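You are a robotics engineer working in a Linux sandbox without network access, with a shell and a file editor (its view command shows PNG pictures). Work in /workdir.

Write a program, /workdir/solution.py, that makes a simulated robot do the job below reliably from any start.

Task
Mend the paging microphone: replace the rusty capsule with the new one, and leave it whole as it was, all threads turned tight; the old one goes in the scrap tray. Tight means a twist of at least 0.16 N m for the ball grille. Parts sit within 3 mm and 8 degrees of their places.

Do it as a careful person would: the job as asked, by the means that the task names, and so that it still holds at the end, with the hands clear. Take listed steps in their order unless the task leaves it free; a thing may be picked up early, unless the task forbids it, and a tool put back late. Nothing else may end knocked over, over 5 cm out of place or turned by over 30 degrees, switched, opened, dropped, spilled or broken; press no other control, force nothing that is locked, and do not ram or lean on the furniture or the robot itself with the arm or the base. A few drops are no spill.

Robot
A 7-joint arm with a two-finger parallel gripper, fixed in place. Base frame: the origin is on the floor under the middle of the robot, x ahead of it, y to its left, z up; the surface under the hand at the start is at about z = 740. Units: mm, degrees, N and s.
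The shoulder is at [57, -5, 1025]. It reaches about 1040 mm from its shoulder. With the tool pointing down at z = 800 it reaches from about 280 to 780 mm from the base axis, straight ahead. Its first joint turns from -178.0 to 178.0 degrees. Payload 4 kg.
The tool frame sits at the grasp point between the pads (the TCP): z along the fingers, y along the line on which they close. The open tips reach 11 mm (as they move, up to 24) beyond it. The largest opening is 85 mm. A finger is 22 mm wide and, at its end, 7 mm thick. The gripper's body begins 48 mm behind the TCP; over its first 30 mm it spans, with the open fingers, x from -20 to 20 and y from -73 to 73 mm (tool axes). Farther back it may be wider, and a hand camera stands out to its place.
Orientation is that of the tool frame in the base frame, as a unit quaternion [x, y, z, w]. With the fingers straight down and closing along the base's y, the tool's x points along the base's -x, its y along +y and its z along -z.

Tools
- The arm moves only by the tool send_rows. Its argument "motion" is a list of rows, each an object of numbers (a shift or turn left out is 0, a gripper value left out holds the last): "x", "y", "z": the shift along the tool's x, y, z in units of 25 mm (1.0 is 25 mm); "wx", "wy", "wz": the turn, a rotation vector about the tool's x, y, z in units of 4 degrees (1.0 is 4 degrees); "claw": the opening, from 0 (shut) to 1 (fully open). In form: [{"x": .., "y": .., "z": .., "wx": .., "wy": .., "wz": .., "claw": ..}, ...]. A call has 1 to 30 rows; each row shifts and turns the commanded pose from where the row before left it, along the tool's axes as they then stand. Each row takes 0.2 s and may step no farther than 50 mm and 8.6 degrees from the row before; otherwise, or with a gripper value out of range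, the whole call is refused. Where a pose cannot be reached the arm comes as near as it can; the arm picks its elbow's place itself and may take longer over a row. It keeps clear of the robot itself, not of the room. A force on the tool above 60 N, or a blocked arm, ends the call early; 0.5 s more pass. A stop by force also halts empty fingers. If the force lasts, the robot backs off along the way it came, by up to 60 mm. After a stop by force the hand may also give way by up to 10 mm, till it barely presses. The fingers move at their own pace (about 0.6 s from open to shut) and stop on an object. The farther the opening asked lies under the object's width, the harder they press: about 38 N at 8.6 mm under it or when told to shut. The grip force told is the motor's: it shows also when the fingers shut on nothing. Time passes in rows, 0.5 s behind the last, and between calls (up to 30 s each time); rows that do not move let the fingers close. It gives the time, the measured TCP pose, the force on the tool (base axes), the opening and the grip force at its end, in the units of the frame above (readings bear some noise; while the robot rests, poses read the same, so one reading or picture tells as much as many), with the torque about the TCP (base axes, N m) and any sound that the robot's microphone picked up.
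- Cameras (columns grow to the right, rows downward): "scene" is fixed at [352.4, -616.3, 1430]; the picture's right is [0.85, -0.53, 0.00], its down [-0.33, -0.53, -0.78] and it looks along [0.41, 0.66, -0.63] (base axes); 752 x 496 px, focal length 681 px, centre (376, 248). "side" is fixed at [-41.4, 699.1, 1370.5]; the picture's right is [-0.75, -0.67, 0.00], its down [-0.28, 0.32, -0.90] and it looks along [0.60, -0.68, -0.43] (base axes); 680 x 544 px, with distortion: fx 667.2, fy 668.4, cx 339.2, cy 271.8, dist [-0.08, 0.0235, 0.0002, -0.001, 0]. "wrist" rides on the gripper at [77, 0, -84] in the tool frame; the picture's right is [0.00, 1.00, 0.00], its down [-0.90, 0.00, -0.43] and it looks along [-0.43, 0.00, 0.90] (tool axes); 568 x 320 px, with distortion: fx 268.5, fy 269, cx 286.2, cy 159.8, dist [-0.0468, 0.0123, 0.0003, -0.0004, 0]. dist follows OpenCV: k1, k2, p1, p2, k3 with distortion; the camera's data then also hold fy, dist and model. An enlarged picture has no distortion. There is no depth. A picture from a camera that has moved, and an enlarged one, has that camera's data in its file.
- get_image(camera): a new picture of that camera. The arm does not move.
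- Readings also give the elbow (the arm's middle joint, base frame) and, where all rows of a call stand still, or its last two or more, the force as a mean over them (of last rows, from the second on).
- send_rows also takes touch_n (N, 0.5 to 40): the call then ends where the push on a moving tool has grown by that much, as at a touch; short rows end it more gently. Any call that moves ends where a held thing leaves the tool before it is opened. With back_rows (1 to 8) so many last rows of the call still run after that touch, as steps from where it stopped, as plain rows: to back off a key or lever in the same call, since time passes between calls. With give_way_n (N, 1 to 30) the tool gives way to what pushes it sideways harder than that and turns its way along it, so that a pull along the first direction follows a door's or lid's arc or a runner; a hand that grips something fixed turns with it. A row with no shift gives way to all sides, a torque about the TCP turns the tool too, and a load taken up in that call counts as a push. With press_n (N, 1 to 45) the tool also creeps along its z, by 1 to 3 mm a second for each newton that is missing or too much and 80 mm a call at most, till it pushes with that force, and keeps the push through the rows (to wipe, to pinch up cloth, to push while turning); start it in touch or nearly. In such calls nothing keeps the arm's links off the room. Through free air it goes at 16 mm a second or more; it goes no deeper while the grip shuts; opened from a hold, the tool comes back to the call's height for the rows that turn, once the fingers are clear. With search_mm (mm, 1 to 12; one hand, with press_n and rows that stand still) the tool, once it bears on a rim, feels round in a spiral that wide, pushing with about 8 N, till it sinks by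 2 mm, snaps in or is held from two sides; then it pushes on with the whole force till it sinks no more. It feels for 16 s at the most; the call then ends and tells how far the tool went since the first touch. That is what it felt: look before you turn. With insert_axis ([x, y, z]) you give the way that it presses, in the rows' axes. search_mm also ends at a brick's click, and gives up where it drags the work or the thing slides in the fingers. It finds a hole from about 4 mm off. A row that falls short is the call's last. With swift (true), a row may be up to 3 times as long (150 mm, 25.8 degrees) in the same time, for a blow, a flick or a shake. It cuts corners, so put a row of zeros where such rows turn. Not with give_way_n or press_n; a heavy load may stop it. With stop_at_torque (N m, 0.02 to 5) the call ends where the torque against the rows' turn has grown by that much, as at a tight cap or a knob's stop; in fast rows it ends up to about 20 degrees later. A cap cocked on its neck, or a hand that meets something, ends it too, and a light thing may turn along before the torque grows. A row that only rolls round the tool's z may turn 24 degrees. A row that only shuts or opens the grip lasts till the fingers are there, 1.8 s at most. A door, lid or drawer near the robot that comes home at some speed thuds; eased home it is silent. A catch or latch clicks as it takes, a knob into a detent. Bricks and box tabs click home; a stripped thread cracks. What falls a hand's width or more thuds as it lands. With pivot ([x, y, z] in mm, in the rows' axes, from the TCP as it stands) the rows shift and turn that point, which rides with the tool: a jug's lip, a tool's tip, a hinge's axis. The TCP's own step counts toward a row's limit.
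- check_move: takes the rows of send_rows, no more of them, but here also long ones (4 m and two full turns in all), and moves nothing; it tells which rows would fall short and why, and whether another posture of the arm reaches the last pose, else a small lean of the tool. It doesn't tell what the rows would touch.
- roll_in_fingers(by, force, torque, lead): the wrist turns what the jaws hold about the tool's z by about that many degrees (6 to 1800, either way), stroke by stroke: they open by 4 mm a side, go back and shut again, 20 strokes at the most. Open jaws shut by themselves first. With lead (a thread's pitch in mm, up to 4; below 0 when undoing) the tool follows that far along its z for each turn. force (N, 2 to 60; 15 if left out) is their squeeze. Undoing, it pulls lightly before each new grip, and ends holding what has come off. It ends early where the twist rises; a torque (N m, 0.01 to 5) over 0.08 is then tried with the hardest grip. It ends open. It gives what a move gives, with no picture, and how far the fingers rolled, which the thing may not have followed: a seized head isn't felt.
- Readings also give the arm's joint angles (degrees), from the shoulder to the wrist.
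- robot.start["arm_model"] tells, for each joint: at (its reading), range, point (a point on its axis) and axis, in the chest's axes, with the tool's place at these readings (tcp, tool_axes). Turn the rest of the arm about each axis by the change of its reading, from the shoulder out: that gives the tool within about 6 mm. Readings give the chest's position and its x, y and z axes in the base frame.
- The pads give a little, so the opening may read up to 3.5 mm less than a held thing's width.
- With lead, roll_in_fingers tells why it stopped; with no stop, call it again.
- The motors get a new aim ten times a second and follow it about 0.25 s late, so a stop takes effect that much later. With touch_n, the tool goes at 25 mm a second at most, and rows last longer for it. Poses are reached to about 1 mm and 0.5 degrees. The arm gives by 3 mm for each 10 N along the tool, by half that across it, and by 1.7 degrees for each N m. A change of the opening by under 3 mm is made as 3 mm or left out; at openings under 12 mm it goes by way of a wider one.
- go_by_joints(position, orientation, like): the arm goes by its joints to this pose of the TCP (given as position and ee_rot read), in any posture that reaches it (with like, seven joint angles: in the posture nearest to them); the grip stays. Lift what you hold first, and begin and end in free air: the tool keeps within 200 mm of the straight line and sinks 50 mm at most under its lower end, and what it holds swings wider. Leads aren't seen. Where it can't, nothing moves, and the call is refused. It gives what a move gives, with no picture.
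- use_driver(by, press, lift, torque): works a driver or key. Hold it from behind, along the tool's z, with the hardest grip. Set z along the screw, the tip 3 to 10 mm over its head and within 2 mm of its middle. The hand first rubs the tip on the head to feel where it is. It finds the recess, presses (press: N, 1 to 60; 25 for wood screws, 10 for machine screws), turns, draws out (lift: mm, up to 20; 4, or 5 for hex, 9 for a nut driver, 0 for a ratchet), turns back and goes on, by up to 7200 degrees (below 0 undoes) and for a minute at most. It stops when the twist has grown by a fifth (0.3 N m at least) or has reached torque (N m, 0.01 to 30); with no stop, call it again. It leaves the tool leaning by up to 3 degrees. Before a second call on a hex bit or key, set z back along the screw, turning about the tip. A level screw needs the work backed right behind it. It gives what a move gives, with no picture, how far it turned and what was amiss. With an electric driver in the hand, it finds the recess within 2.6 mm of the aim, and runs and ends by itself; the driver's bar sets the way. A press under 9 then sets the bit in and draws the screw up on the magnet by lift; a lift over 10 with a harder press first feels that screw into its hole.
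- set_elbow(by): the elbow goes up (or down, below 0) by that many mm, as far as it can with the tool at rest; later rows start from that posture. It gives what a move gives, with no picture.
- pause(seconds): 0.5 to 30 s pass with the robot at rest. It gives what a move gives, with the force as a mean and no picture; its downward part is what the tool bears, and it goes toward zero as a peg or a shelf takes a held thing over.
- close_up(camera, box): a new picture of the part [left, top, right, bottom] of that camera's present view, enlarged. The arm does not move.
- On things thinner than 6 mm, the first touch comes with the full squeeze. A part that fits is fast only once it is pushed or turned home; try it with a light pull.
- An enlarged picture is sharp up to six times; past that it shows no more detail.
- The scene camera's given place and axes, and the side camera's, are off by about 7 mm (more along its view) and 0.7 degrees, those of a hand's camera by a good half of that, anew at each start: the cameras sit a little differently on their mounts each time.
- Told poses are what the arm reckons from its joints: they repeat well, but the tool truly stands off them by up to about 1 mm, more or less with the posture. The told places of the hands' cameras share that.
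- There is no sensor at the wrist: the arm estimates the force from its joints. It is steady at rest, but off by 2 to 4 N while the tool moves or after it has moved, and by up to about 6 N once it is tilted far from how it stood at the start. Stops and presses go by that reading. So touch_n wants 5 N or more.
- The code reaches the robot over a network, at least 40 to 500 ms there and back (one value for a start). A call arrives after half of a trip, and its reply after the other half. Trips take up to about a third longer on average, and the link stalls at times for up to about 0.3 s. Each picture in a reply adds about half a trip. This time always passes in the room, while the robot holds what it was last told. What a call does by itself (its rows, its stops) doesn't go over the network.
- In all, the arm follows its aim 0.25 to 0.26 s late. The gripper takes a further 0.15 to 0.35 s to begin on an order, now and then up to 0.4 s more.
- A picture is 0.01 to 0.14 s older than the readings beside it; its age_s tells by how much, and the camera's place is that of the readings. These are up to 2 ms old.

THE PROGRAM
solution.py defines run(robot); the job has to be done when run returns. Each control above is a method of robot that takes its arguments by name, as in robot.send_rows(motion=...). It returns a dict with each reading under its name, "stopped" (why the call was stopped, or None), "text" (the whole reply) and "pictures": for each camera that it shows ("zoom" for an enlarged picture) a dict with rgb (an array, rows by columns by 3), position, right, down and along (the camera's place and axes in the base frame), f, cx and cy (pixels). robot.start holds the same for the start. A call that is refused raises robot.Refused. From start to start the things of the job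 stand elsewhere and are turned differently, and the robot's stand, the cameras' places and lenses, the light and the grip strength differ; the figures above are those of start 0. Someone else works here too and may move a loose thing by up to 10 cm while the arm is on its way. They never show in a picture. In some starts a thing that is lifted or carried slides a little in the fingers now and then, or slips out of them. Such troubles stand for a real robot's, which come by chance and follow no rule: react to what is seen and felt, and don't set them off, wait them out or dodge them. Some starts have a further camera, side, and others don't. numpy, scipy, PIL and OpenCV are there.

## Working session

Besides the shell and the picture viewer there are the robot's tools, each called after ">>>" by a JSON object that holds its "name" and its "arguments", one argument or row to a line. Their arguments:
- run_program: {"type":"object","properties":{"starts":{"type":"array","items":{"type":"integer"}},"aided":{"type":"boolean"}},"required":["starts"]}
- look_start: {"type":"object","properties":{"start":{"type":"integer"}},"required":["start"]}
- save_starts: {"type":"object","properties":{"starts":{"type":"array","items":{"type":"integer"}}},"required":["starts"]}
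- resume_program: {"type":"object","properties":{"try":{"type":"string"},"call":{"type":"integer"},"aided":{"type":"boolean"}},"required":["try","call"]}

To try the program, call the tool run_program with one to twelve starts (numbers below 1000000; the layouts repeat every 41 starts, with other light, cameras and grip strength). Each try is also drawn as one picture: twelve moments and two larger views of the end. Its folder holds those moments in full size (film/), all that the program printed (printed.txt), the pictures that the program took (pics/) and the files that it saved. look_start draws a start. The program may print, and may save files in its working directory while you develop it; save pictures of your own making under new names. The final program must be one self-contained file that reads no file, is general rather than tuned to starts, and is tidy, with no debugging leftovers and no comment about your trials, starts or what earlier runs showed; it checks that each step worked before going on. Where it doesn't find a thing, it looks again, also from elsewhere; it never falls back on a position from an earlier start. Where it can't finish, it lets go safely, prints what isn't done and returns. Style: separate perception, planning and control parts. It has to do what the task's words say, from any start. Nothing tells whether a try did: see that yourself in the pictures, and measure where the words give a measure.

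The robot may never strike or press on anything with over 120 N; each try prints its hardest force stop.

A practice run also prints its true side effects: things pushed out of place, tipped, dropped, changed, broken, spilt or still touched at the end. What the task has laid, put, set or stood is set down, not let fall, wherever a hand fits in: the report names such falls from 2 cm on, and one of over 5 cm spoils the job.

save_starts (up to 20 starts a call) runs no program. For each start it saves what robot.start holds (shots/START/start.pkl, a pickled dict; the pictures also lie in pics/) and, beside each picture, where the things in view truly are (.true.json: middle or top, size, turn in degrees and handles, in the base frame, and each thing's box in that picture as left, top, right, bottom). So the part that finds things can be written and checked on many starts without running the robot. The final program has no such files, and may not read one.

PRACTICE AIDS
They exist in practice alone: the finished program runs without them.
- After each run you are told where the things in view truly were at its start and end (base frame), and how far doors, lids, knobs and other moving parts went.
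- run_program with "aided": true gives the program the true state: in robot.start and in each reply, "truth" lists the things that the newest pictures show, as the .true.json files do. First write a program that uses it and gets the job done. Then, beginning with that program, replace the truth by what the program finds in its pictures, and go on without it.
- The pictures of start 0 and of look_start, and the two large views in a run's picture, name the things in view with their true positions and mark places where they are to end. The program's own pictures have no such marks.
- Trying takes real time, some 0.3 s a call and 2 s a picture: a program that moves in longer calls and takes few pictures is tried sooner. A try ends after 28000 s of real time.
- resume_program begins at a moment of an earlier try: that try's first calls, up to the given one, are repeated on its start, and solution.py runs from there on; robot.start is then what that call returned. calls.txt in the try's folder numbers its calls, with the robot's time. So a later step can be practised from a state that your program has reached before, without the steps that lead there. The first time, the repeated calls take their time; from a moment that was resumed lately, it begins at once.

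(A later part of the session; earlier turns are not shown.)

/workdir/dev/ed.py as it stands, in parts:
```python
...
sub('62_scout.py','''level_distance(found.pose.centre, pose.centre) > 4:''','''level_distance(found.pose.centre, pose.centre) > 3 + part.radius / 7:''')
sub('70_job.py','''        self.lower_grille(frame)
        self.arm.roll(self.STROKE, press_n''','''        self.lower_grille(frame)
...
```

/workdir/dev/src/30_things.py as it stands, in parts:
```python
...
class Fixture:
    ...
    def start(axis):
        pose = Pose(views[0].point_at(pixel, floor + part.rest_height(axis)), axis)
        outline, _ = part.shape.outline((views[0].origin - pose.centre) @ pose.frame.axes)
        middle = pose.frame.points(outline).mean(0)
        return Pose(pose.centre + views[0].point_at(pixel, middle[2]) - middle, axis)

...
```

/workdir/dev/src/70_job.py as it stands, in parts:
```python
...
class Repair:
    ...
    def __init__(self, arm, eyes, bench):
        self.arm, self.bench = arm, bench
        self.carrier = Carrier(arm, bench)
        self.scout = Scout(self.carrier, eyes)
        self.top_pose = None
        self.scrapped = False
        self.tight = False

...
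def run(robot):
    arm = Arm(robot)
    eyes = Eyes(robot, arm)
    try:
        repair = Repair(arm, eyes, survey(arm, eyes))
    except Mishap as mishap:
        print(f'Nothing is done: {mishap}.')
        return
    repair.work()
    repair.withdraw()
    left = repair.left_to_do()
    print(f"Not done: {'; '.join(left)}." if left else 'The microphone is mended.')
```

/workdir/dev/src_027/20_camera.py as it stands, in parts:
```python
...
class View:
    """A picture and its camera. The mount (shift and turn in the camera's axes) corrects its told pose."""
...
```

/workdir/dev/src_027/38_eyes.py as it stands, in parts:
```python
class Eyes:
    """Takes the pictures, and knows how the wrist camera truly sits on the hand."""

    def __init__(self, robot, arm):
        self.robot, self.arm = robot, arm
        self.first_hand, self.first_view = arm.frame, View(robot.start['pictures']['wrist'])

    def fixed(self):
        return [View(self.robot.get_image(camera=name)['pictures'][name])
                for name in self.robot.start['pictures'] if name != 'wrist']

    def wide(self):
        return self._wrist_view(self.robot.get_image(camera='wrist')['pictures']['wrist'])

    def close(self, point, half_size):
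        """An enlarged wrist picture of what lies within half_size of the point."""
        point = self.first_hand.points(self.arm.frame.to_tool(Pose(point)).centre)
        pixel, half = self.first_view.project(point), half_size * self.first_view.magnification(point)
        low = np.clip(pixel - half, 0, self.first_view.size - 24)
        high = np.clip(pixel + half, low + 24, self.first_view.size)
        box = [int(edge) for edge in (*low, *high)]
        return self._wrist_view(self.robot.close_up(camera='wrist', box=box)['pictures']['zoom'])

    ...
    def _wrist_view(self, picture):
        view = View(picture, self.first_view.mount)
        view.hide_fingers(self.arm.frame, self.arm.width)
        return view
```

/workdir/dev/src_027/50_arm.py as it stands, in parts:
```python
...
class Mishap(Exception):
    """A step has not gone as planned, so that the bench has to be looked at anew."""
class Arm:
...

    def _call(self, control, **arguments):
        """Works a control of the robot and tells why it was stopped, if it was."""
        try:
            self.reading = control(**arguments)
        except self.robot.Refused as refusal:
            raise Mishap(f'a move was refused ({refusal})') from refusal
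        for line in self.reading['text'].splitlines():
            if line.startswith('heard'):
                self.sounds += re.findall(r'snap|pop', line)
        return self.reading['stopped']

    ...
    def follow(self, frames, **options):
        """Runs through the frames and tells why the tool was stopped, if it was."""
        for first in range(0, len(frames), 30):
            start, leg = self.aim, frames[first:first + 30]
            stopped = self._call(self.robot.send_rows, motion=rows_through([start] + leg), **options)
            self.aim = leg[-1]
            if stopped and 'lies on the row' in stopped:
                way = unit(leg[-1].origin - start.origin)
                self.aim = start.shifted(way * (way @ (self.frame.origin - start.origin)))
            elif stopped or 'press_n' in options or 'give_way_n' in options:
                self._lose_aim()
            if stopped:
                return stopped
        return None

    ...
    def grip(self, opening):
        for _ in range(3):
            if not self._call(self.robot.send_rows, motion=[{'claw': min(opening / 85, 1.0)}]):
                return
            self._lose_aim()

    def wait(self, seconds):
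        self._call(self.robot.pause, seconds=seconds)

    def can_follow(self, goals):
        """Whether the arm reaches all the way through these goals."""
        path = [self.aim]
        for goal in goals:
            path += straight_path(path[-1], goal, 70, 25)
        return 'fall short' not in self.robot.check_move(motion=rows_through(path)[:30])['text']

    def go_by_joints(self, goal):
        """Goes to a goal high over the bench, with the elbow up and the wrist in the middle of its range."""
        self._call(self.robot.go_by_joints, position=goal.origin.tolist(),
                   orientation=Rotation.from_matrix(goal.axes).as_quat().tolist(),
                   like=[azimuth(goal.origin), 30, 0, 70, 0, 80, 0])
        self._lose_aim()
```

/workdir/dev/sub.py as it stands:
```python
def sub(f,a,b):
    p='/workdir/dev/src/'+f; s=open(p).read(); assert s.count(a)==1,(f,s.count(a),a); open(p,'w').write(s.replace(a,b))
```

```bash
cd /workdir && sed -n '/STEP fit_grille/,$p' runs/028_start137/log.txt | sed -e 's/ q \[[^]]*\]//' | grep -v "pic\|check_move" | sed -n '/lower/,$p' | cut -c1-210 | head -70
```

```text
# lower 3.3
  [252] n14 {'press_n': 5, 'stop_at_torque': 0.35} t 474.3 p [584.1, -170.5, 870.0] tw-126 le0 F [0.7, 0.2, -0.1] Tz -0.1 w 50.4 33.8 ST 14: the torque grew by the amount asked; 
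  [253] n1 claw66.0  t 475.7 p [584.0, -170.4, 869.9] tw-126 le0 F [0.3, 0.18, -0.47] Tz -0.09 w 66.0 0.1 
  [254] n12  t 480.7 p [584.3, -170.8, 869.5] tw150 le0 F [0.9, 0.9, 0.0] Tz 0.04 w 66.0 0.1 
  [255] n1  t 481.8 p [584.3, -169.3, 869.7] tw150 le0 F [0.5, 0.0, 0.5] Tz -0.14 w 66.0 0.1 
  [256] n1 claw0.0  t 483.9 p [584.1, -169.3, 869.3] tw150 le0 F [0.03, 0.12, 0.59] Tz -0.11 w 51.3 38.8 
  [257] n20 {'stop_at_torque': 0.3} t 492.4 p [583.9, -169.8, 868.6] tw-150 le0 F [-0.9, -2.3, 2.6] Tz -0.04 w 51.3 38.6 
  [258] n1 claw66.0  t 493.9 p [584.9, -168.7, 866.9] tw-150 le0 F [-0.35, -0.62, -0.09] Tz -0.01 w 66.0 0.0 
  [259] n14  t 499.3 p [584.5, -169.3, 867.6] tw150 le0 F [-0.5, -0.1, -1.3] Tz 0.04 w 66.0 0.1 
  [260] n1  t 500.3 p [584.4, -169.2, 869.6] tw150 le0 F [-1.0, 0.1, -2.1] Tz -0.01 w 66.0 0.1 
  [261] n1 claw0.0  t 502.4 p [584.2, -169.4, 869.7] tw150 le0 F [-1.27, 0.16, -0.89] Tz -0.1 w 51.3 38.8 
  [262] n30 {'stop_at_torque': 0.3} t 504.7 p [584.3, -169.3, 869.7] tw135 le0 F [0.8, 0.5, -1.5] Tz 0.01 w 51.3 38.8 ST 5: the torque grew by the amount asked; t
  [263] n2  t 506.0 p [584.4, -169.3, 869.7] tw131 le0 F [0.0, -0.2, -0.2] Tz 0.13 w 51.3 38.8 
  [264] n1 claw66.0  t 507.4 p [584.4, -169.3, 869.7] tw132 le0 F [0.02, -0.01, -0.31] Tz 0.11 w 66.0 0.0 
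# twist 0.02
  [265] n1 claw66.0  t 508.5 p [584.3, -169.3, 869.7] tw131 le0 F [0.02, 0.05, -0.31] Tz 0.11 w 66.0 0.0 
  [266] n1  t 509.9 p [584.3, -169.6, 869.6] tw150 le0 F [0.0, 0.5, -1.7] Tz -0.1 w 66.0 0.0 
  [267] n1  t 510.9 p [584.3, -169.3, 869.5] tw150 le0 F [0.1, 0.6, -1.3] Tz -0.06 w 66.0 0.0 
  [268] n1 claw0.0  t 513.1 p [584.1, -169.4, 869.7] tw150 le0 F [0.07, 0.49, -0.16] Tz -0.08 w 50.8 39.1 
  [269] n30 {'stop_at_torque': 0.3} t 523.4 p [585.1, -169.3, 869.7] tw39 le0 F [1.0, 1.4, -1.0] Tz 0.08 w 50.8 38.2 ST 29: the torque grew by the amount asked; 
  [270] n2  t 524.7 p [585.2, -169.4, 869.7] tw36 le0 F [-0.1, 0.6, -1.2] Tz 0.0 w 50.8 38.6 
  [271] n1 claw66.0  t 526.2 p [585.2, -169.4, 869.7] tw35 le0 F [-0.37, 0.67, -1.06] Tz -0.13 w 66.4 0.2 
# twist 0.13
  [272] n1 claw0.0  t 528.2 p [585.2, -169.4, 869.8] tw35 le0 F [-0.44, 0.69, -1.05] Tz -0.12 w 50.8 38.8 
  [273] n2  t 529.5 p [585.2, -169.4, 869.8] tw31 le0 F [0.2, -0.2, -0.8] Tz 0.09 w 50.8 38.7 
  [274] n1 claw66.0  t 531.0 p [585.2, -169.4, 869.8] tw31 le0 F [-0.01, 0.23, -0.77] Tz 0.07 w 66.4 0.1 
# twist 0.02
  [275] n1 claw66.0  t 532.0 p [585.2, -169.4, 869.8] tw31 le0 F [-0.01, 0.38, -0.78] Tz 0.07 w 66.4 0.1 
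  [276] n6  t 535.0 p [585.1, -169.1, 869.3] tw150 le0 F [-0.1, -0.1, -0.5] Tz -0.18 w 66.4 0.1 
  [277] n1  t 536.1 p [584.4, -170.0, 869.2] tw150 le0 F [0.1, 0.0, -0.2] Tz -0.14 w 66.4 0.0 
  [278] n1 claw0.0  t 538.2 p [584.5, -169.9, 869.4] tw150 le0 F [0.13, -0.03, -0.15] Tz -0.16 w 50.8 38.7 
  [279] n30 {'stop_at_torque': 0.3} t 539.9 p [584.5, -169.9, 869.4] tw141 le0 F [0.2, 1.8, -0.1] Tz 0.01 w 50.8 38.9 ST 3: the torque grew by the amount asked; t
  [280] n2  t 541.2 p [584.5, -169.9, 869.4] tw137 le0 F [0.0, 0.5, -0.6] Tz 0.09 w 50.8 38.6 
  [281] n1 claw66.0  t 542.6 p [584.5, -169.9, 869.4] tw137 le0 F [0.21, 0.59, -0.88] Tz 0.06 w 66.9 0.0 
# twist 0.03
  [282] n1 claw66.0  t 543.8 p [584.5, -169.9, 869.4] tw137 le0 F [0.29, 0.61, -0.83] Tz 0.05 w 66.9 0.1 
  [283] n1  t 544.9 p [584.1, -170.4, 869.2] tw150 le0 F [-0.1, 0.2, -0.4] Tz 0.15 w 66.9 0.1 
  [284] n1  t 546.0 p [585.0, -169.5, 869.5] tw150 le0 F [-0.5, 0.1, -0.5] Tz 0.05 w 66.9 0.0 
  [285] n1 claw0.0  t 548.0 p [584.6, -169.8, 869.6] tw150 le0 F [-1.55, -0.6, -0.64] Tz 0.05 w 51.3 38.7 
  [286] n30 {'stop_at_torque': 0.3} t 555.6 p [584.9, -169.6, 869.2] tw30 le0 F [-1.3, -0.9, -1.1] Tz -0.07 w 51.3 38.8 
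  [287] n30 {'stop_at_torque': 0.3} t 557.6 p [584.9, -169.7, 869.2] tw14 le0 F [-1.1, 0.0, -1.5] Tz 0.29 w 51.3 38.7 ST 5: the torque grew by the amount asked; t
  [288] n2  t 558.9 p [584.9, -169.7, 869.2] tw11 le0 F [-0.5, -0.7, -1.5] Tz 0.25 w 51.3 38.3 
  [289] n1 claw66.0  t 560.4 p [584.9, -169.6, 869.2] tw10 le0 F [-0.62, -0.23, -1.52] Tz 0.23 w 66.9 0.1 
# twist 0.02
  [290] n1 claw66.0  t 561.5 p [584.9, -169.7, 869.2] tw10 le0 F [-0.66, -0.1, -1.49] Tz 0.23 w 66.9 0.0 
  [291] n7  t 564.9 p [584.8, -169.8, 869.3] tw150 le0 F [0.4, 0.6, -1.6] Tz -0.1 w 66.9 0.0 
  [292] n1  t 566.1 p [584.8, -169.7, 869.1] tw150 le0 F [0.8, 0.3, -1.5] Tz 0.19 w 66.9 0.0 
  [293] n1 claw0.0  t 568.1 p [584.7, -169.5, 869.3] tw150 le0 F [0.93, 0.31, -1.37] Tz 0.33 w 50.8 38.8 
  [294] n30 {'stop_at_torque': 0.3} t 575.0 p [584.8, -169.4, 868.7] tw30 le0 F [0.4, -0.3, -0.3] Tz 0.03 w 50.8 38.5 
  [295] n30 {'stop_at_torque': 0.3} t 581.0 p [584.7, -169.5, 868.5] tw-51 le0 F [0.4, -0.6, -1.3] Tz 0.08 w 50.4 38.8 ST 21: the torque grew by the amount asked; 
  [296] n2  t 582.4 p [584.7, -169.5, 868.5] tw-54 le0 F [0.7, -1.7, -1.2] Tz 0.14 w 50.4 38.9 
  [297] n1 claw66.0  t 583.9 p [584.7, -169.6, 868.5] tw-55 le0 F [0.46, -1.41, -1.15] Tz -0.04 w 66.4 0.2 
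# twist 0.18
  [298] n1 claw0.0  t 586.0 p [584.7, -169.6, 868.8] tw-55 le0 F [0.4, -1.35, -1.12] Tz -0.06 w 50.8 38.6 
  [299] n2  t 587.3 p [584.7, -169.6, 868.8] tw-58 le0 F [0.2, -1.4, -1.3] Tz 0.16 w 50.8 39.1 
  [300] n1 claw66.0  t 589.0 p [584.7, -169.6, 868.9] tw-59 le0 F [0.35, -1.15, -1.35] Tz -0.05 w 66.4 0.1 
# twist 0.21
  [301] n1 claw0.0  t 591.1 p [584.7, -169.5, 869.0] tw-59 le0 F [0.13, -1.01, -0.17] Tz -0.03 w 50.8 39.1 
  [302] n2  t 592.3 p [584.7, -169.5, 869.0] tw-62 le0 F [0.0, 0.1, 0.6] Tz 0.24 w 50.8 39.1 
  [303] n1 claw66.0  t 593.8 p [584.5, -169.6, 868.3] tw-62 le0 F [0.16, 0.25, -0.73] Tz 0.07 w 66.4 0.1 
# twist 0.17
  [304] n1 claw0.0  t 595.8 p [584.7, -169.6, 868.8] tw-62 le0 F [0.02, 0.52, -1.94] Tz 0.06 w 50.8 39.0 
  [305] n2  t 597.0 p [584.7, -169.6, 868.8] tw-66 le0 F [0.1, 0.4, -1.9] Tz 0.51 w 50.8 38.5 
  [306] n1 claw66.0  t 598.5 p [584.7, -169.6, 868.7] tw-67 le0 F [0.0, 0.66, -1.85] Tz 0.2 w 66.4 0.0 
# twist 0.31
  [307] n1 claw78.4  t 600.1 p [584.7, -169.7, 868.9] tw-67 le0 F [0.03, 0.76, -1.77] Tz 0.2 w 78.3 0.1 
  [308] n2  t 601.4 p [584.5, -169.4, 914.2] tw-67 le0 F [0.3, -0.6, -2.6] Tz -0.01 w 78.3 0.1 
  [309] n1  t 602.5 p [584.0, -169.6, 929.8] tw-66 le0 F [-0.3, 0.1, -0.9] Tz 0.15 w 78.3 0.1 
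  [310] n2  t 603.8 p [584.8, -169.6, 938.2] tw-55 le0 F [-0.6, 0.3, -2.7] Tz -0.01 w 78.3 0.0 
# mic [ 584.6 -168.7  749. ] [ 585. -169.  797.] -90.0
```

```bash
cd /workdir && cat dev/hook3.py
```

```text
# ---- saboteur ----
DROPS=@DROPS@
_S=dict(carry={},grip=None,moves=0,plan=None,C=None,rng=None)
_wrap(Carrier,'__init__',lambda s,r,*a: _S.update(C=s,rng=np.random.default_rng(int(abs(ROBOT.start['position'][0]*1000+ROBOT.start['joint angles'][0]*77)))))
_mv=Arm.move
def _move(self,goal,*a,**k):
    C=_S['C']; g=C and C.grip
    if g and g is not _S['grip']:
        _S['grip']=g; n=_S['carry'][g.part.name]=_S['carry'].get(g.part.name,0)+1; _S['moves']=0
        _S['plan']=int(_S['rng'].integers(1,4)) if n in DROPS.get(g.part.name.split()[0],()) else None
    if g:
        _S['moves']+=1
        if _S['moves']==_S['plan']:
            P=straight_path(self.aim,goal,10,5); self.follow(P[:max(1,int(_S['rng'].uniform(0.3,1)*len(P)))])
            z=self.frame.origin.copy(); self.grip(self.width+8); self.follow([self.aim]*3); _EYES[0].wide()
            t=ROBOT.truth.get(g.part.name); log('!! DROPPED',g.part.name,z-C.bench.microphone,'->',t and (np.array(t['centre'])-C.bench.microphone,t['tilt']))
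            raise Mishap('sabotage')
    return _mv(self,goal,*a,**k)
Arm.move=_move
_lw=Carrier.lower
def _lower(self,frame,beyond):
    g=self.grip; key=g and 'tip_'+g.part.name.split()[0]
    if DROPS.get(key) and level_distance(frame.origin,self.bench.microphone)>60:
        DROPS[key]-=1; rng=_S['rng']; a=self.arm
        lean=rotation(rng.uniform(42,50)*unit(a.aim.axes[:,1])*rng.choice([1,1,-1]))
        c=frame.to_base(g.pose).centre+rng.uniform(22,40)*UP; ax=lean@a.aim.axes
        a.follow(straight_path(a.aim,Frame(c+20*UP-ax@g.pose.centre,ax),25,7)); a.follow(straight_path(a.aim,Frame(c-ax@g.pose.centre,ax),25,7))
        a.grip(a.width+12); a.follow([a.aim]*8); a.follow(straight_path(a.aim,a.aim.shifted(60*UP),25,7)); _EYES[0].wide()
        t=ROBOT.truth.get(g.part.name); log('!! TIPPED',g.part.name,c-self.bench.microphone,'->',t and (np.array(t['centre'])-self.bench.microphone,t['tilt']))
        raise Mishap('sabotage')
    return _lw(self,frame,beyond)
Carrier.lower=_lower
```

```bash
cd /workdir/dev && python3 - <<'E'
from sub import sub
sub('50_arm.py','''    def _call(self, control, **arguments):
        """Works a control of the robot and tells why it was stopped, if it was."""
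        try:
            self.reading = control(**arguments)
        except self.robot.Refused as refusal:
            raise Mishap(f'a move was refused ({refusal})') from refusal
''','''    def ask(self, control, **arguments):
        """The reply of a control of the robot; a refusal is a mishap."""
        try:
            return getattr(self.robot, control)(**arguments)
        except self.robot.Refused as refusal:
            raise Mishap(f'{control} was refused ({refusal})') from refusal

    def _call(self, control, **arguments):
        """Works a control that gives a new reading, and tells why it was stopped, if it was."""
        self.reading = self.ask(control, **arguments)
''')
sub('50_arm.py',"self._call(self.robot.send_rows, motion=rows_through","self._call('send_rows', motion=rows_through")
sub('50_arm.py',"self._call(self.robot.send_rows, motion=[{","self._call('send_rows', motion=[{")
sub('50_arm.py',"self._call(self.robot.pause, ","self._call('pause', ")
sub('50_arm.py',"self.robot.check_move(motion=","self.ask('check_move', motion=")
sub('50_arm.py',"self._call(self.robot.go_by_joints, ","self._call('go_by_joints', ")
sub('38_eyes.py','''    def __init__(self, robot, arm):
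        self.robot, self.arm = robot, arm
        self.first_hand, self.first_view = arm.frame, View(robot.start['pictures']['wrist'])

    def fixed(self):
        return [View(self.robot.get_image(camera=name)['pictures'][name])
                for name in self.robot.start['pictures'] if name != 'wrist']

    def wide(self):
        return self._wrist_view(self.robot.get_image(camera='wrist')['pictures']['wrist'])
''','''    def __init__(self, arm, first_pictures):
        self.arm = arm
        self.fixed_cameras = [name for name in first_pictures if name != 'wrist']
        self.first_hand, self.first_view = arm.frame, View(first_pictures['wrist'])

    def fixed(self):
        return [View(self.arm.ask('get_image', camera=name)['pictures'][name]) for name in self.fixed_cameras]

    def wide(self):
        return self._wrist_view(self.arm.ask('get_image', camera='wrist')['pictures']['wrist'])
''')
sub('38_eyes.py',"self.robot.close_up(camera='wrist', box=box)","self.arm.ask('close_up', camera='wrist', box=box)")
sub('70_job.py',"eyes = Eyes(robot, arm)","eyes = Eyes(arm, robot.start['pictures'])")
E
grep -n "robot\b" src/*.py | cut -c1-160; cd ..; dev/sab.sh "dict(ball=[1],rusty=[1],new=[1])" 1500
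```

```text
src/35_bench.py:14:        """The level direction across the board that leads away from the robot."""
src/40_paths.py:24:    """The tool pointing down over a point, its camera `twist` degrees from facing away from the robot."""
src/40_paths.py:33:    """Frames along the straight line, on which the camera never swings past the side that faces the robot."""
src/50_arm.py:13:    def __init__(self, robot):
src/50_arm.py:14:        self.robot = robot
src/50_arm.py:15:        self.reading = robot.start
src/50_arm.py:43:        """The reply of a control of the robot; a refusal is a mishap."""
src/50_arm.py:45:            return getattr(self.robot, control)(**arguments)
src/50_arm.py:46:        except self.robot.Refused as refusal:
src/70_job.py:352:def run(robot):
src/70_job.py:353:    arm = Arm(robot)
src/70_job.py:354:    eyes = Eyes(arm, robot.start['pictures'])
1963 solution.py
```

>>> {"name": "run_program", "arguments": {
  "starts": [141,142,143,144,146,147,148,149,150,151,152,153],
  "aided": true
}}

```text
start 141: the program ran to its end; ended at 773 s after 405 calls; force stops 0; side effects: none; picture: runs/029_start141/film.png
truly, at the start (base frame, mm): new capsule middle [590.0, -420.0, 769.0], turned -90.0 degrees; ball grille middle [585.0, -270.0, 863.0], turned -90.0 degrees; scrap tray top [590.0, -100.0, 753.0], turned -90.0 degrees; scrap tray middle [590.0, -100.0, 760.0], turned -90.0 degrees; paging microphone middle [585.0, -270.0, 797.0], turned -90.0 degrees
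truly, at the end (base frame, mm): new capsule middle [585.0, -270.0, 855.0], turned -88.0 degrees; ball grille middle [585.0, -270.0, 863.0], turned -122.0 degrees; rusty capsule middle [589.0, -101.0, 768.0], turned 13.0 degrees; scrap tray top [590.0, -100.0, 753.0], turned -90.0 degrees; paging microphone middle [585.0, -270.0, 797.0], turned -90.0 degrees; microphone board middle [630.0, -270.0, 744.0], turned -90.0 degrees; capsule holder middle [590.0, -420.0, 754.0], turned -90.0 degrees; scrap tray middle [590.0, -100.0, 760.0], turned -90.0 degrees
Mishap: sabotage
Mishap: sabotage
Mishap: sabotage
Mishap: the foam liner has been moved
The microphone is mended.

start 142: the program ran to its end; ended at 772 s after 503 calls; force stops 0; side effects: paging dead was dropped, not set down; picture: runs/029_start142/film.png
truly, at the start (base frame, mm): new capsule middle [643.0, -214.0, 759.0], turned 20.0 degrees; ball grille middle [635.0, -120.0, 863.0], turned -90.0 degrees; scrap tray top [640.0, 50.0, 753.0], turned -90.0 degrees; paging microphone middle [635.0, -120.0, 797.0], turned -90.0 degrees; capsule holder middle [640.0, -270.0, 754.0], turned -90.0 degrees; microphone board middle [680.0, -120.0, 744.0], turned -90.0 degrees; scrap tray middle [640.0, 50.0, 760.0], turned -90.0 degrees
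truly, at the end (base frame, mm): new capsule middle [635.0, -120.0, 855.0], turned -77.0 degrees; ball grille middle [635.0, -120.0, 863.0], turned 119.0 degrees; rusty capsule middle [616.0, 87.0, 763.0], turned 154.0 degrees; scrap tray top [641.0, 53.0, 753.0], turned -90.0 degrees; paging microphone middle [635.0, -120.0, 797.0], turned -90.0 degrees; microphone board middle [680.0, -120.0, 744.0], turned -90.0 degrees; capsule holder middle [640.0, -270.0, 754.0], turned -90.0 degrees; scrap tray middle [641.0, 53.0, 760.0], turned -90.0 degrees
Mishap: sabotage
Mishap: sabotage
Mishap: the rusty capsule cannot be taken where it lies
Mishap: sabotage
The microphone is mended.

start 143: the program ran to its end; ended at 662 s after 388 calls; force stops 0; side effects: none; picture: runs/029_start143/film.png
truly, at the start (base frame, mm): new capsule middle [735.0, -155.0, 759.0], turned 66.0 degrees; ball grille middle [735.0, -70.0, 863.0], turned -90.0 degrees; scrap tray top [740.0, 100.0, 753.0], turned -90.0 degrees; capsule holder middle [740.0, -220.0, 754.0], turned -90.0 degrees; paging microphone middle [735.0, -70.0, 797.0], turned -90.0 degrees; microphone board middle [780.0, -70.0, 744.0], turned -90.0 degrees
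truly, at the end (base frame, mm): new capsule middle [735.0, -71.0, 855.0], turned -22.0 degrees; ball grille middle [735.0, -71.0, 863.0], turned 87.0 degrees; rusty capsule middle [739.0, 102.0, 768.0], turned -60.0 degrees; scrap tray top [740.0, 102.0, 753.0], turned -90.0 degrees; paging microphone middle [735.0, -71.0, 797.0], turned -91.0 degrees; microphone board middle [780.0, -70.0, 744.0], turned -90.0 degrees; capsule holder middle [740.0, -220.0, 754.0], turned -90.0 degrees; scrap tray middle [740.0, 102.0, 760.0], turned -90.0 degrees
Mishap: sabotage
Mishap: stopped in row 5: the held thing left the tool; the commanded pose is now the measured one
Mishap: sabotage
Mishap: the new capsule has been moved
Mishap: sabotage
The microphone is mended.

start 144: the program ran to its end; ended at 658 s after 362 calls; force stops 0; side effects: none; picture: runs/029_start144/film.png
truly, at the start (base frame, mm): new capsule middle [631.0, -422.0, 759.0], turned 89.0 degrees; ball grille middle [635.0, -220.0, 863.0], turned -90.0 degrees; scrap tray top [640.0, -50.0, 753.0], turned -90.0 degrees; scrap tray middle [640.0, -50.0, 760.0], turned -90.0 degrees; paging microphone middle [635.0, -220.0, 797.0], turned -90.0 degrees; microphone board middle [680.0, -220.0, 744.0], turned -90.0 degrees
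truly, at the end (base frame, mm): new capsule middle [635.0, -220.0, 855.0], turned 69.0 degrees; ball grille middle [635.0, -220.0, 863.0], turned 94.0 degrees; rusty capsule middle [638.0, -50.0, 768.0], turned 106.0 degrees; scrap tray top [640.0, -49.0, 753.0], turned -90.0 degrees; paging microphone middle [635.0, -220.0, 797.0], turned -90.0 degrees; microphone board middle [680.0, -220.0, 744.0], turned -90.0 degrees; capsule holder middle [640.0, -370.0, 754.0], turned -90.0 degrees; scrap tray middle [640.0, -49.0, 760.0], turned -90.0 degrees
Mishap: sabotage
Mishap: sabotage
Mishap: sabotage
The microphone is mended.

start 146: the program ran to its end; ended at 915 s after 533 calls; force stops 0; side effects: paging dead was dropped, not set down; picture: runs/029_start146/film.png
truly, at the start (base frame, mm): new capsule middle [540.0, -220.0, 769.0], turned -90.0 degrees; ball grille middle [535.0, -70.0, 863.0], turned -90.0 degrees; scrap tray top [540.0, 100.0, 753.0], turned -90.0 degrees; scrap tray middle [540.0, 100.0, 760.0], turned -90.0 degrees; paging microphone middle [535.0, -70.0, 797.0], turned -90.0 degrees; microphone board middle [580.0, -70.0, 744.0], turned -90.0 degrees; capsule holder middle [540.0, -220.0, 754.0], turned -90.0 degrees
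truly, at the end (base frame, mm): foam liner middle [397.0, 51.0, 754.0], turned -66.0 degrees; new capsule middle [540.0, -220.0, 769.0], turned -90.0 degrees; ball grille middle [532.0, 14.0, 773.0], turned -15.0 degrees; rusty capsule middle [538.0, -21.0, 783.0], turned -51.0 degrees; scrap tray top [540.0, 100.0, 753.0], turned -90.0 degrees; paging microphone middle [534.0, -71.0, 797.0], turned -89.0 degrees; microphone board middle [580.0, -70.0, 744.0], turned -90.0 degrees; capsule holder middle [540.0, -220.0, 754.0], turned -90.0 degrees; scrap tray middle [540.0, 100.0, 760.0], turned -90.0 degrees
Mishap: sabotage
Mishap: sabotage
Mishap: the rusty capsule cannot be taken where it lies
Mishap: the rusty capsule is nowhere to be seen
Mishap: the rusty capsule is nowhere to be seen
Mishap: the rusty capsule is nowhere to be seen
Mishap: the rusty capsule cannot be taken where it lies
Mishap: the rusty capsule cannot be taken where it lies
Mishap: the rusty capsule is nowhere to be seen
Not done: the rusty capsule is not in the scrap tray; the new capsule is not fitted; the foam liner is not on; the ball grille is not on; the ball grille is not tight.

start 147: the program ran to its end; ended at 729 s after 378 calls; force stops 0; side effects: none; picture: runs/029_start147/film.png
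truly, at the start (base frame, mm): new capsule middle [598.0, -452.0, 759.0], turned -79.0 degrees; ball grille middle [585.0, -270.0, 863.0], turned -90.0 degrees; scrap tray top [590.0, -100.0, 753.0], turned -90.0 degrees
truly, at the end (base frame, mm): new capsule middle [584.0, -269.0, 855.0], turned 78.0 degrees; ball grille middle [584.0, -269.0, 863.0], turned 118.0 degrees; rusty capsule middle [589.0, -100.0, 768.0], turned -66.0 degrees; scrap tray top [590.0, -100.0, 753.0], turned -90.0 degrees; paging microphone middle [584.0, -269.0, 797.0], turned -91.0 degrees; microphone board middle [630.0, -270.0, 744.0], turned -90.0 degrees; capsule holder middle [590.0, -420.0, 754.0], turned -90.0 degrees; scrap tray middle [590.0, -100.0, 760.0], turned -90.0 degrees
Mishap: sabotage
Mishap: sabotage
Mishap: sabotage
The microphone is mended.

start 148: the program ran to its end; ended at 953 s after 498 calls; force stops 0; side effects: none; picture: runs/029_start148/film.png
truly, at the start (base frame, mm): new capsule middle [650.0, -358.0, 759.0], turned -116.0 degrees; ball grille middle [635.0, -170.0, 863.0], turned -90.0 degrees; scrap tray top [640.0, 0.0, 753.0], turned -90.0 degrees; scrap tray middle [640.0, 0.0, 760.0], turned -90.0 degrees
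truly, at the end (base frame, mm): new capsule middle [634.0, -169.0, 855.0], turned 162.0 degrees; ball grille middle [634.0, -169.0, 863.0], turned -119.0 degrees; rusty capsule middle [638.0, 22.0, 763.0], turned -158.0 degrees; scrap tray top [640.0, 20.0, 753.0], turned -90.0 degrees; paging microphone middle [634.0, -169.0, 797.0], turned -90.0 degrees; microphone board middle [680.0, -169.0, 744.0], turned -90.0 degrees; capsule holder middle [639.0, -319.0, 754.0], turned -91.0 degrees; scrap tray middle [640.0, 20.0, 760.0], turned -90.0 degrees
Mishap: sabotage
Mishap: sabotage
Mishap: sabotage
Mishap: stopped in row 5: the held thing left the tool; the commanded pose is now the measured one
The microphone is mended.

start 149: the program ran to its end; ended at 662 s after 428 calls; force stops 0; side effects: none; picture: runs/029_start149/film.png
truly, at the start (base frame, mm): new capsule middle [495.0, -123.0, 752.0], turned 167.0 degrees; ball grille middle [585.0, -120.0, 863.0], turned -90.0 degrees; scrap tray top [590.0, 50.0, 753.0], turned -90.0 degrees; paging microphone middle [585.0, -120.0, 797.0], turned -90.0 degrees; scrap tray middle [590.0, 50.0, 760.0], turned -90.0 degrees; microphone board middle [630.0, -120.0, 744.0], turned -90.0 degrees; capsule holder middle [590.0, -270.0, 754.0], turned -90.0 degrees
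truly, at the end (base frame, mm): foam liner middle [585.0, -119.0, 860.0], turned -91.0 degrees; new capsule middle [585.0, -120.0, 855.0], turned -161.0 degrees; ball grille middle [597.0, 13.0, 778.0], turned -5.0 degrees; rusty capsule middle [576.0, 80.0, 763.0], turned 90.0 degrees; scrap tray top [590.0, 40.0, 753.0], turned -90.0 degrees; paging microphone middle [585.0, -120.0, 797.0], turned -90.0 degrees; microphone board middle [630.0, -120.0, 744.0], turned -90.0 degrees; capsule holder middle [590.0, -270.0, 754.0], turned -90.0 degrees; scrap tray middle [590.0, 40.0, 760.0], turned -90.0 degrees; microphone leaflet middle [868.0, -144.0, 873.0], turned -89.0 degrees
Mishap: sabotage
Mishap: sabotage
Mishap: sabotage
Mishap: stopped in row 5: the held thing left the tool; the commanded pose is now the measured one
Mishap: the ball grille cannot be taken where it lies
Mishap: the ball grille cannot be taken where it lies
Mishap: the ball grille cannot be taken where it lies
Mishap: the ball grille cannot be taken where it lies
Not done: the ball grille is not on; the ball grille is not tight.

start 150: the program ran to its end; ended at 800 s after 527 calls; force stops 0; side effects: none; picture: runs/029_start150/film.png
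truly, at the start (base frame, mm): new capsule middle [682.0, -318.0, 759.0], turned 33.0 degrees; ball grille middle [685.0, -120.0, 863.0], turned -90.0 degrees; scrap tray top [690.0, 50.0, 753.0], turned -90.0 degrees; paging microphone middle [685.0, -120.0, 797.0], turned -90.0 degrees; capsule holder middle [690.0, -270.0, 754.0], turned -90.0 degrees
truly, at the end (base frame, mm): new capsule middle [685.0, -120.0, 855.0], turned -77.0 degrees; ball grille middle [685.0, -120.0, 863.0], turned 31.0 degrees; rusty capsule middle [694.0, 73.0, 763.0], turned -155.0 degrees; scrap tray top [692.0, 67.0, 753.0], turned -88.0 degrees; paging microphone middle [685.0, -120.0, 797.0], turned -90.0 degrees; microphone board middle [730.0, -120.0, 744.0], turned -90.0 degrees; capsule holder middle [690.0, -270.0, 754.0], turned -90.0 degrees; scrap tray middle [692.0, 67.0, 760.0], turned -88.0 degrees
Mishap: sabotage
Mishap: sabotage
Mishap: sabotage
Mishap: the foam liner has been moved
Mishap: the ball grille is nowhere to be seen
The microphone is mended.

start 151: the program ran to its end; ended at 756 s after 459 calls; force stops 0; side effects: paging liner on the floor; paging grille on the floor; picture: runs/029_start151/film.png
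truly, at the start (base frame, mm): new capsule middle [744.0, -293.0, 759.0], turned -81.0 degrees; ball grille middle [685.0, -70.0, 863.0], turned -90.0 degrees; scrap tray top [690.0, 100.0, 753.0], turned -90.0 degrees
truly, at the end (base frame, mm): new capsule middle [685.0, -70.0, 855.0], turned 7.0 degrees; ball grille middle [566.0, 55.0, 24.0], turned -124.0 degrees; rusty capsule middle [684.0, 107.0, 763.0], turned 170.0 degrees; scrap tray top [690.0, 106.0, 753.0], turned -87.0 degrees; paging microphone middle [685.0, -70.0, 797.0], turned -90.0 degrees; microphone board middle [730.0, -70.0, 744.0], turned -90.0 degrees; capsule holder middle [690.0, -220.0, 754.0], turned -90.0 degrees; scrap tray middle [690.0, 106.0, 760.0], turned -87.0 degrees
Mishap: sabotage
Mishap: the fingers did not close on the ball grille
Mishap: sabotage
Mishap: sabotage
Mishap: the foam liner is nowhere to be seen
Mishap: the foam liner is nowhere to be seen
Mishap: the foam liner is nowhere to be seen
Mishap: the foam liner is nowhere to be seen
Not done: the foam liner is not on; the ball grille is not on; the ball grille is not tight.

start 152: the program ran to its end; ended at 395 s after 212 calls; force stops 0; side effects: paging dead was dropped, not set down; picture: runs/029_start152/film.png
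truly, at the start (base frame, mm): new capsule middle [698.0, -218.0, 759.0], turned -92.0 degrees; ball grille middle [685.0, -120.0, 863.0], turned -90.0 degrees; scrap tray top [690.0, 50.0, 753.0], turned -90.0 degrees
truly, at the end (base frame, mm): foam liner middle [547.0, -240.0, 754.0], turned -39.0 degrees; new capsule middle [697.0, -218.0, 759.0], turned 177.0 degrees; ball grille middle [548.0, 0.0, 764.0], turned 46.0 degrees; rusty capsule middle [687.0, -16.0, 764.0], turned -23.0 degrees; scrap tray top [690.0, 50.0, 753.0], turned -90.0 degrees; paging microphone middle [686.0, -120.0, 797.0], turned -19.0 degrees; microphone board middle [730.0, -120.0, 744.0], turned -90.0 degrees; capsule holder middle [690.0, -270.0, 754.0], turned -90.0 degrees; scrap tray middle [690.0, 50.0, 760.0], turned -90.0 degrees
Mishap: sabotage
Mishap: sabotage
Mishap: the rusty capsule cannot be taken where it lies
Mishap: the rusty capsule cannot be taken where it lies
Mishap: the rusty capsule cannot be taken where it lies
Mishap: the rusty capsule cannot be taken where it lies
Not done: the rusty capsule is not in the scrap tray; the new capsule is not fitted; the foam liner is not on; the ball grille is not on; the ball grille is not tight.

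start 153: the program ran to its end; ended at 672 s after 409 calls; force stops 0; side effects: none; picture: runs/029_start153/film.png
truly, at the start (base frame, mm): new capsule middle [536.0, -260.0, 759.0], turned -87.0 degrees; ball grille middle [535.0, -170.0, 863.0], turned -90.0 degrees; scrap tray top [540.0, 0.0, 753.0], turned -90.0 degrees; scrap tray middle [540.0, 0.0, 760.0], turned -90.0 degrees; paging microphone middle [535.0, -170.0, 797.0], turned -90.0 degrees; microphone board middle [580.0, -170.0, 744.0], turned -90.0 degrees
truly, at the end (base frame, mm): new capsule middle [534.0, -169.0, 855.0], turned 77.0 degrees; ball grille middle [534.0, -169.0, 863.0], turned 142.0 degrees; rusty capsule middle [539.0, 3.0, 768.0], turned -76.0 degrees; scrap tray top [540.0, 3.0, 753.0], turned -90.0 degrees; paging microphone middle [534.0, -169.0, 797.0], turned -90.0 degrees; microphone board middle [580.0, -170.0, 744.0], turned -90.0 degrees; capsule holder middle [540.0, -320.0, 754.0], turned -90.0 degrees; scrap tray middle [540.0, 3.0, 760.0], turned -90.0 degrees
Mishap: sabotage
Mishap: sabotage
Mishap: sabotage
The microphone is mended.
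```

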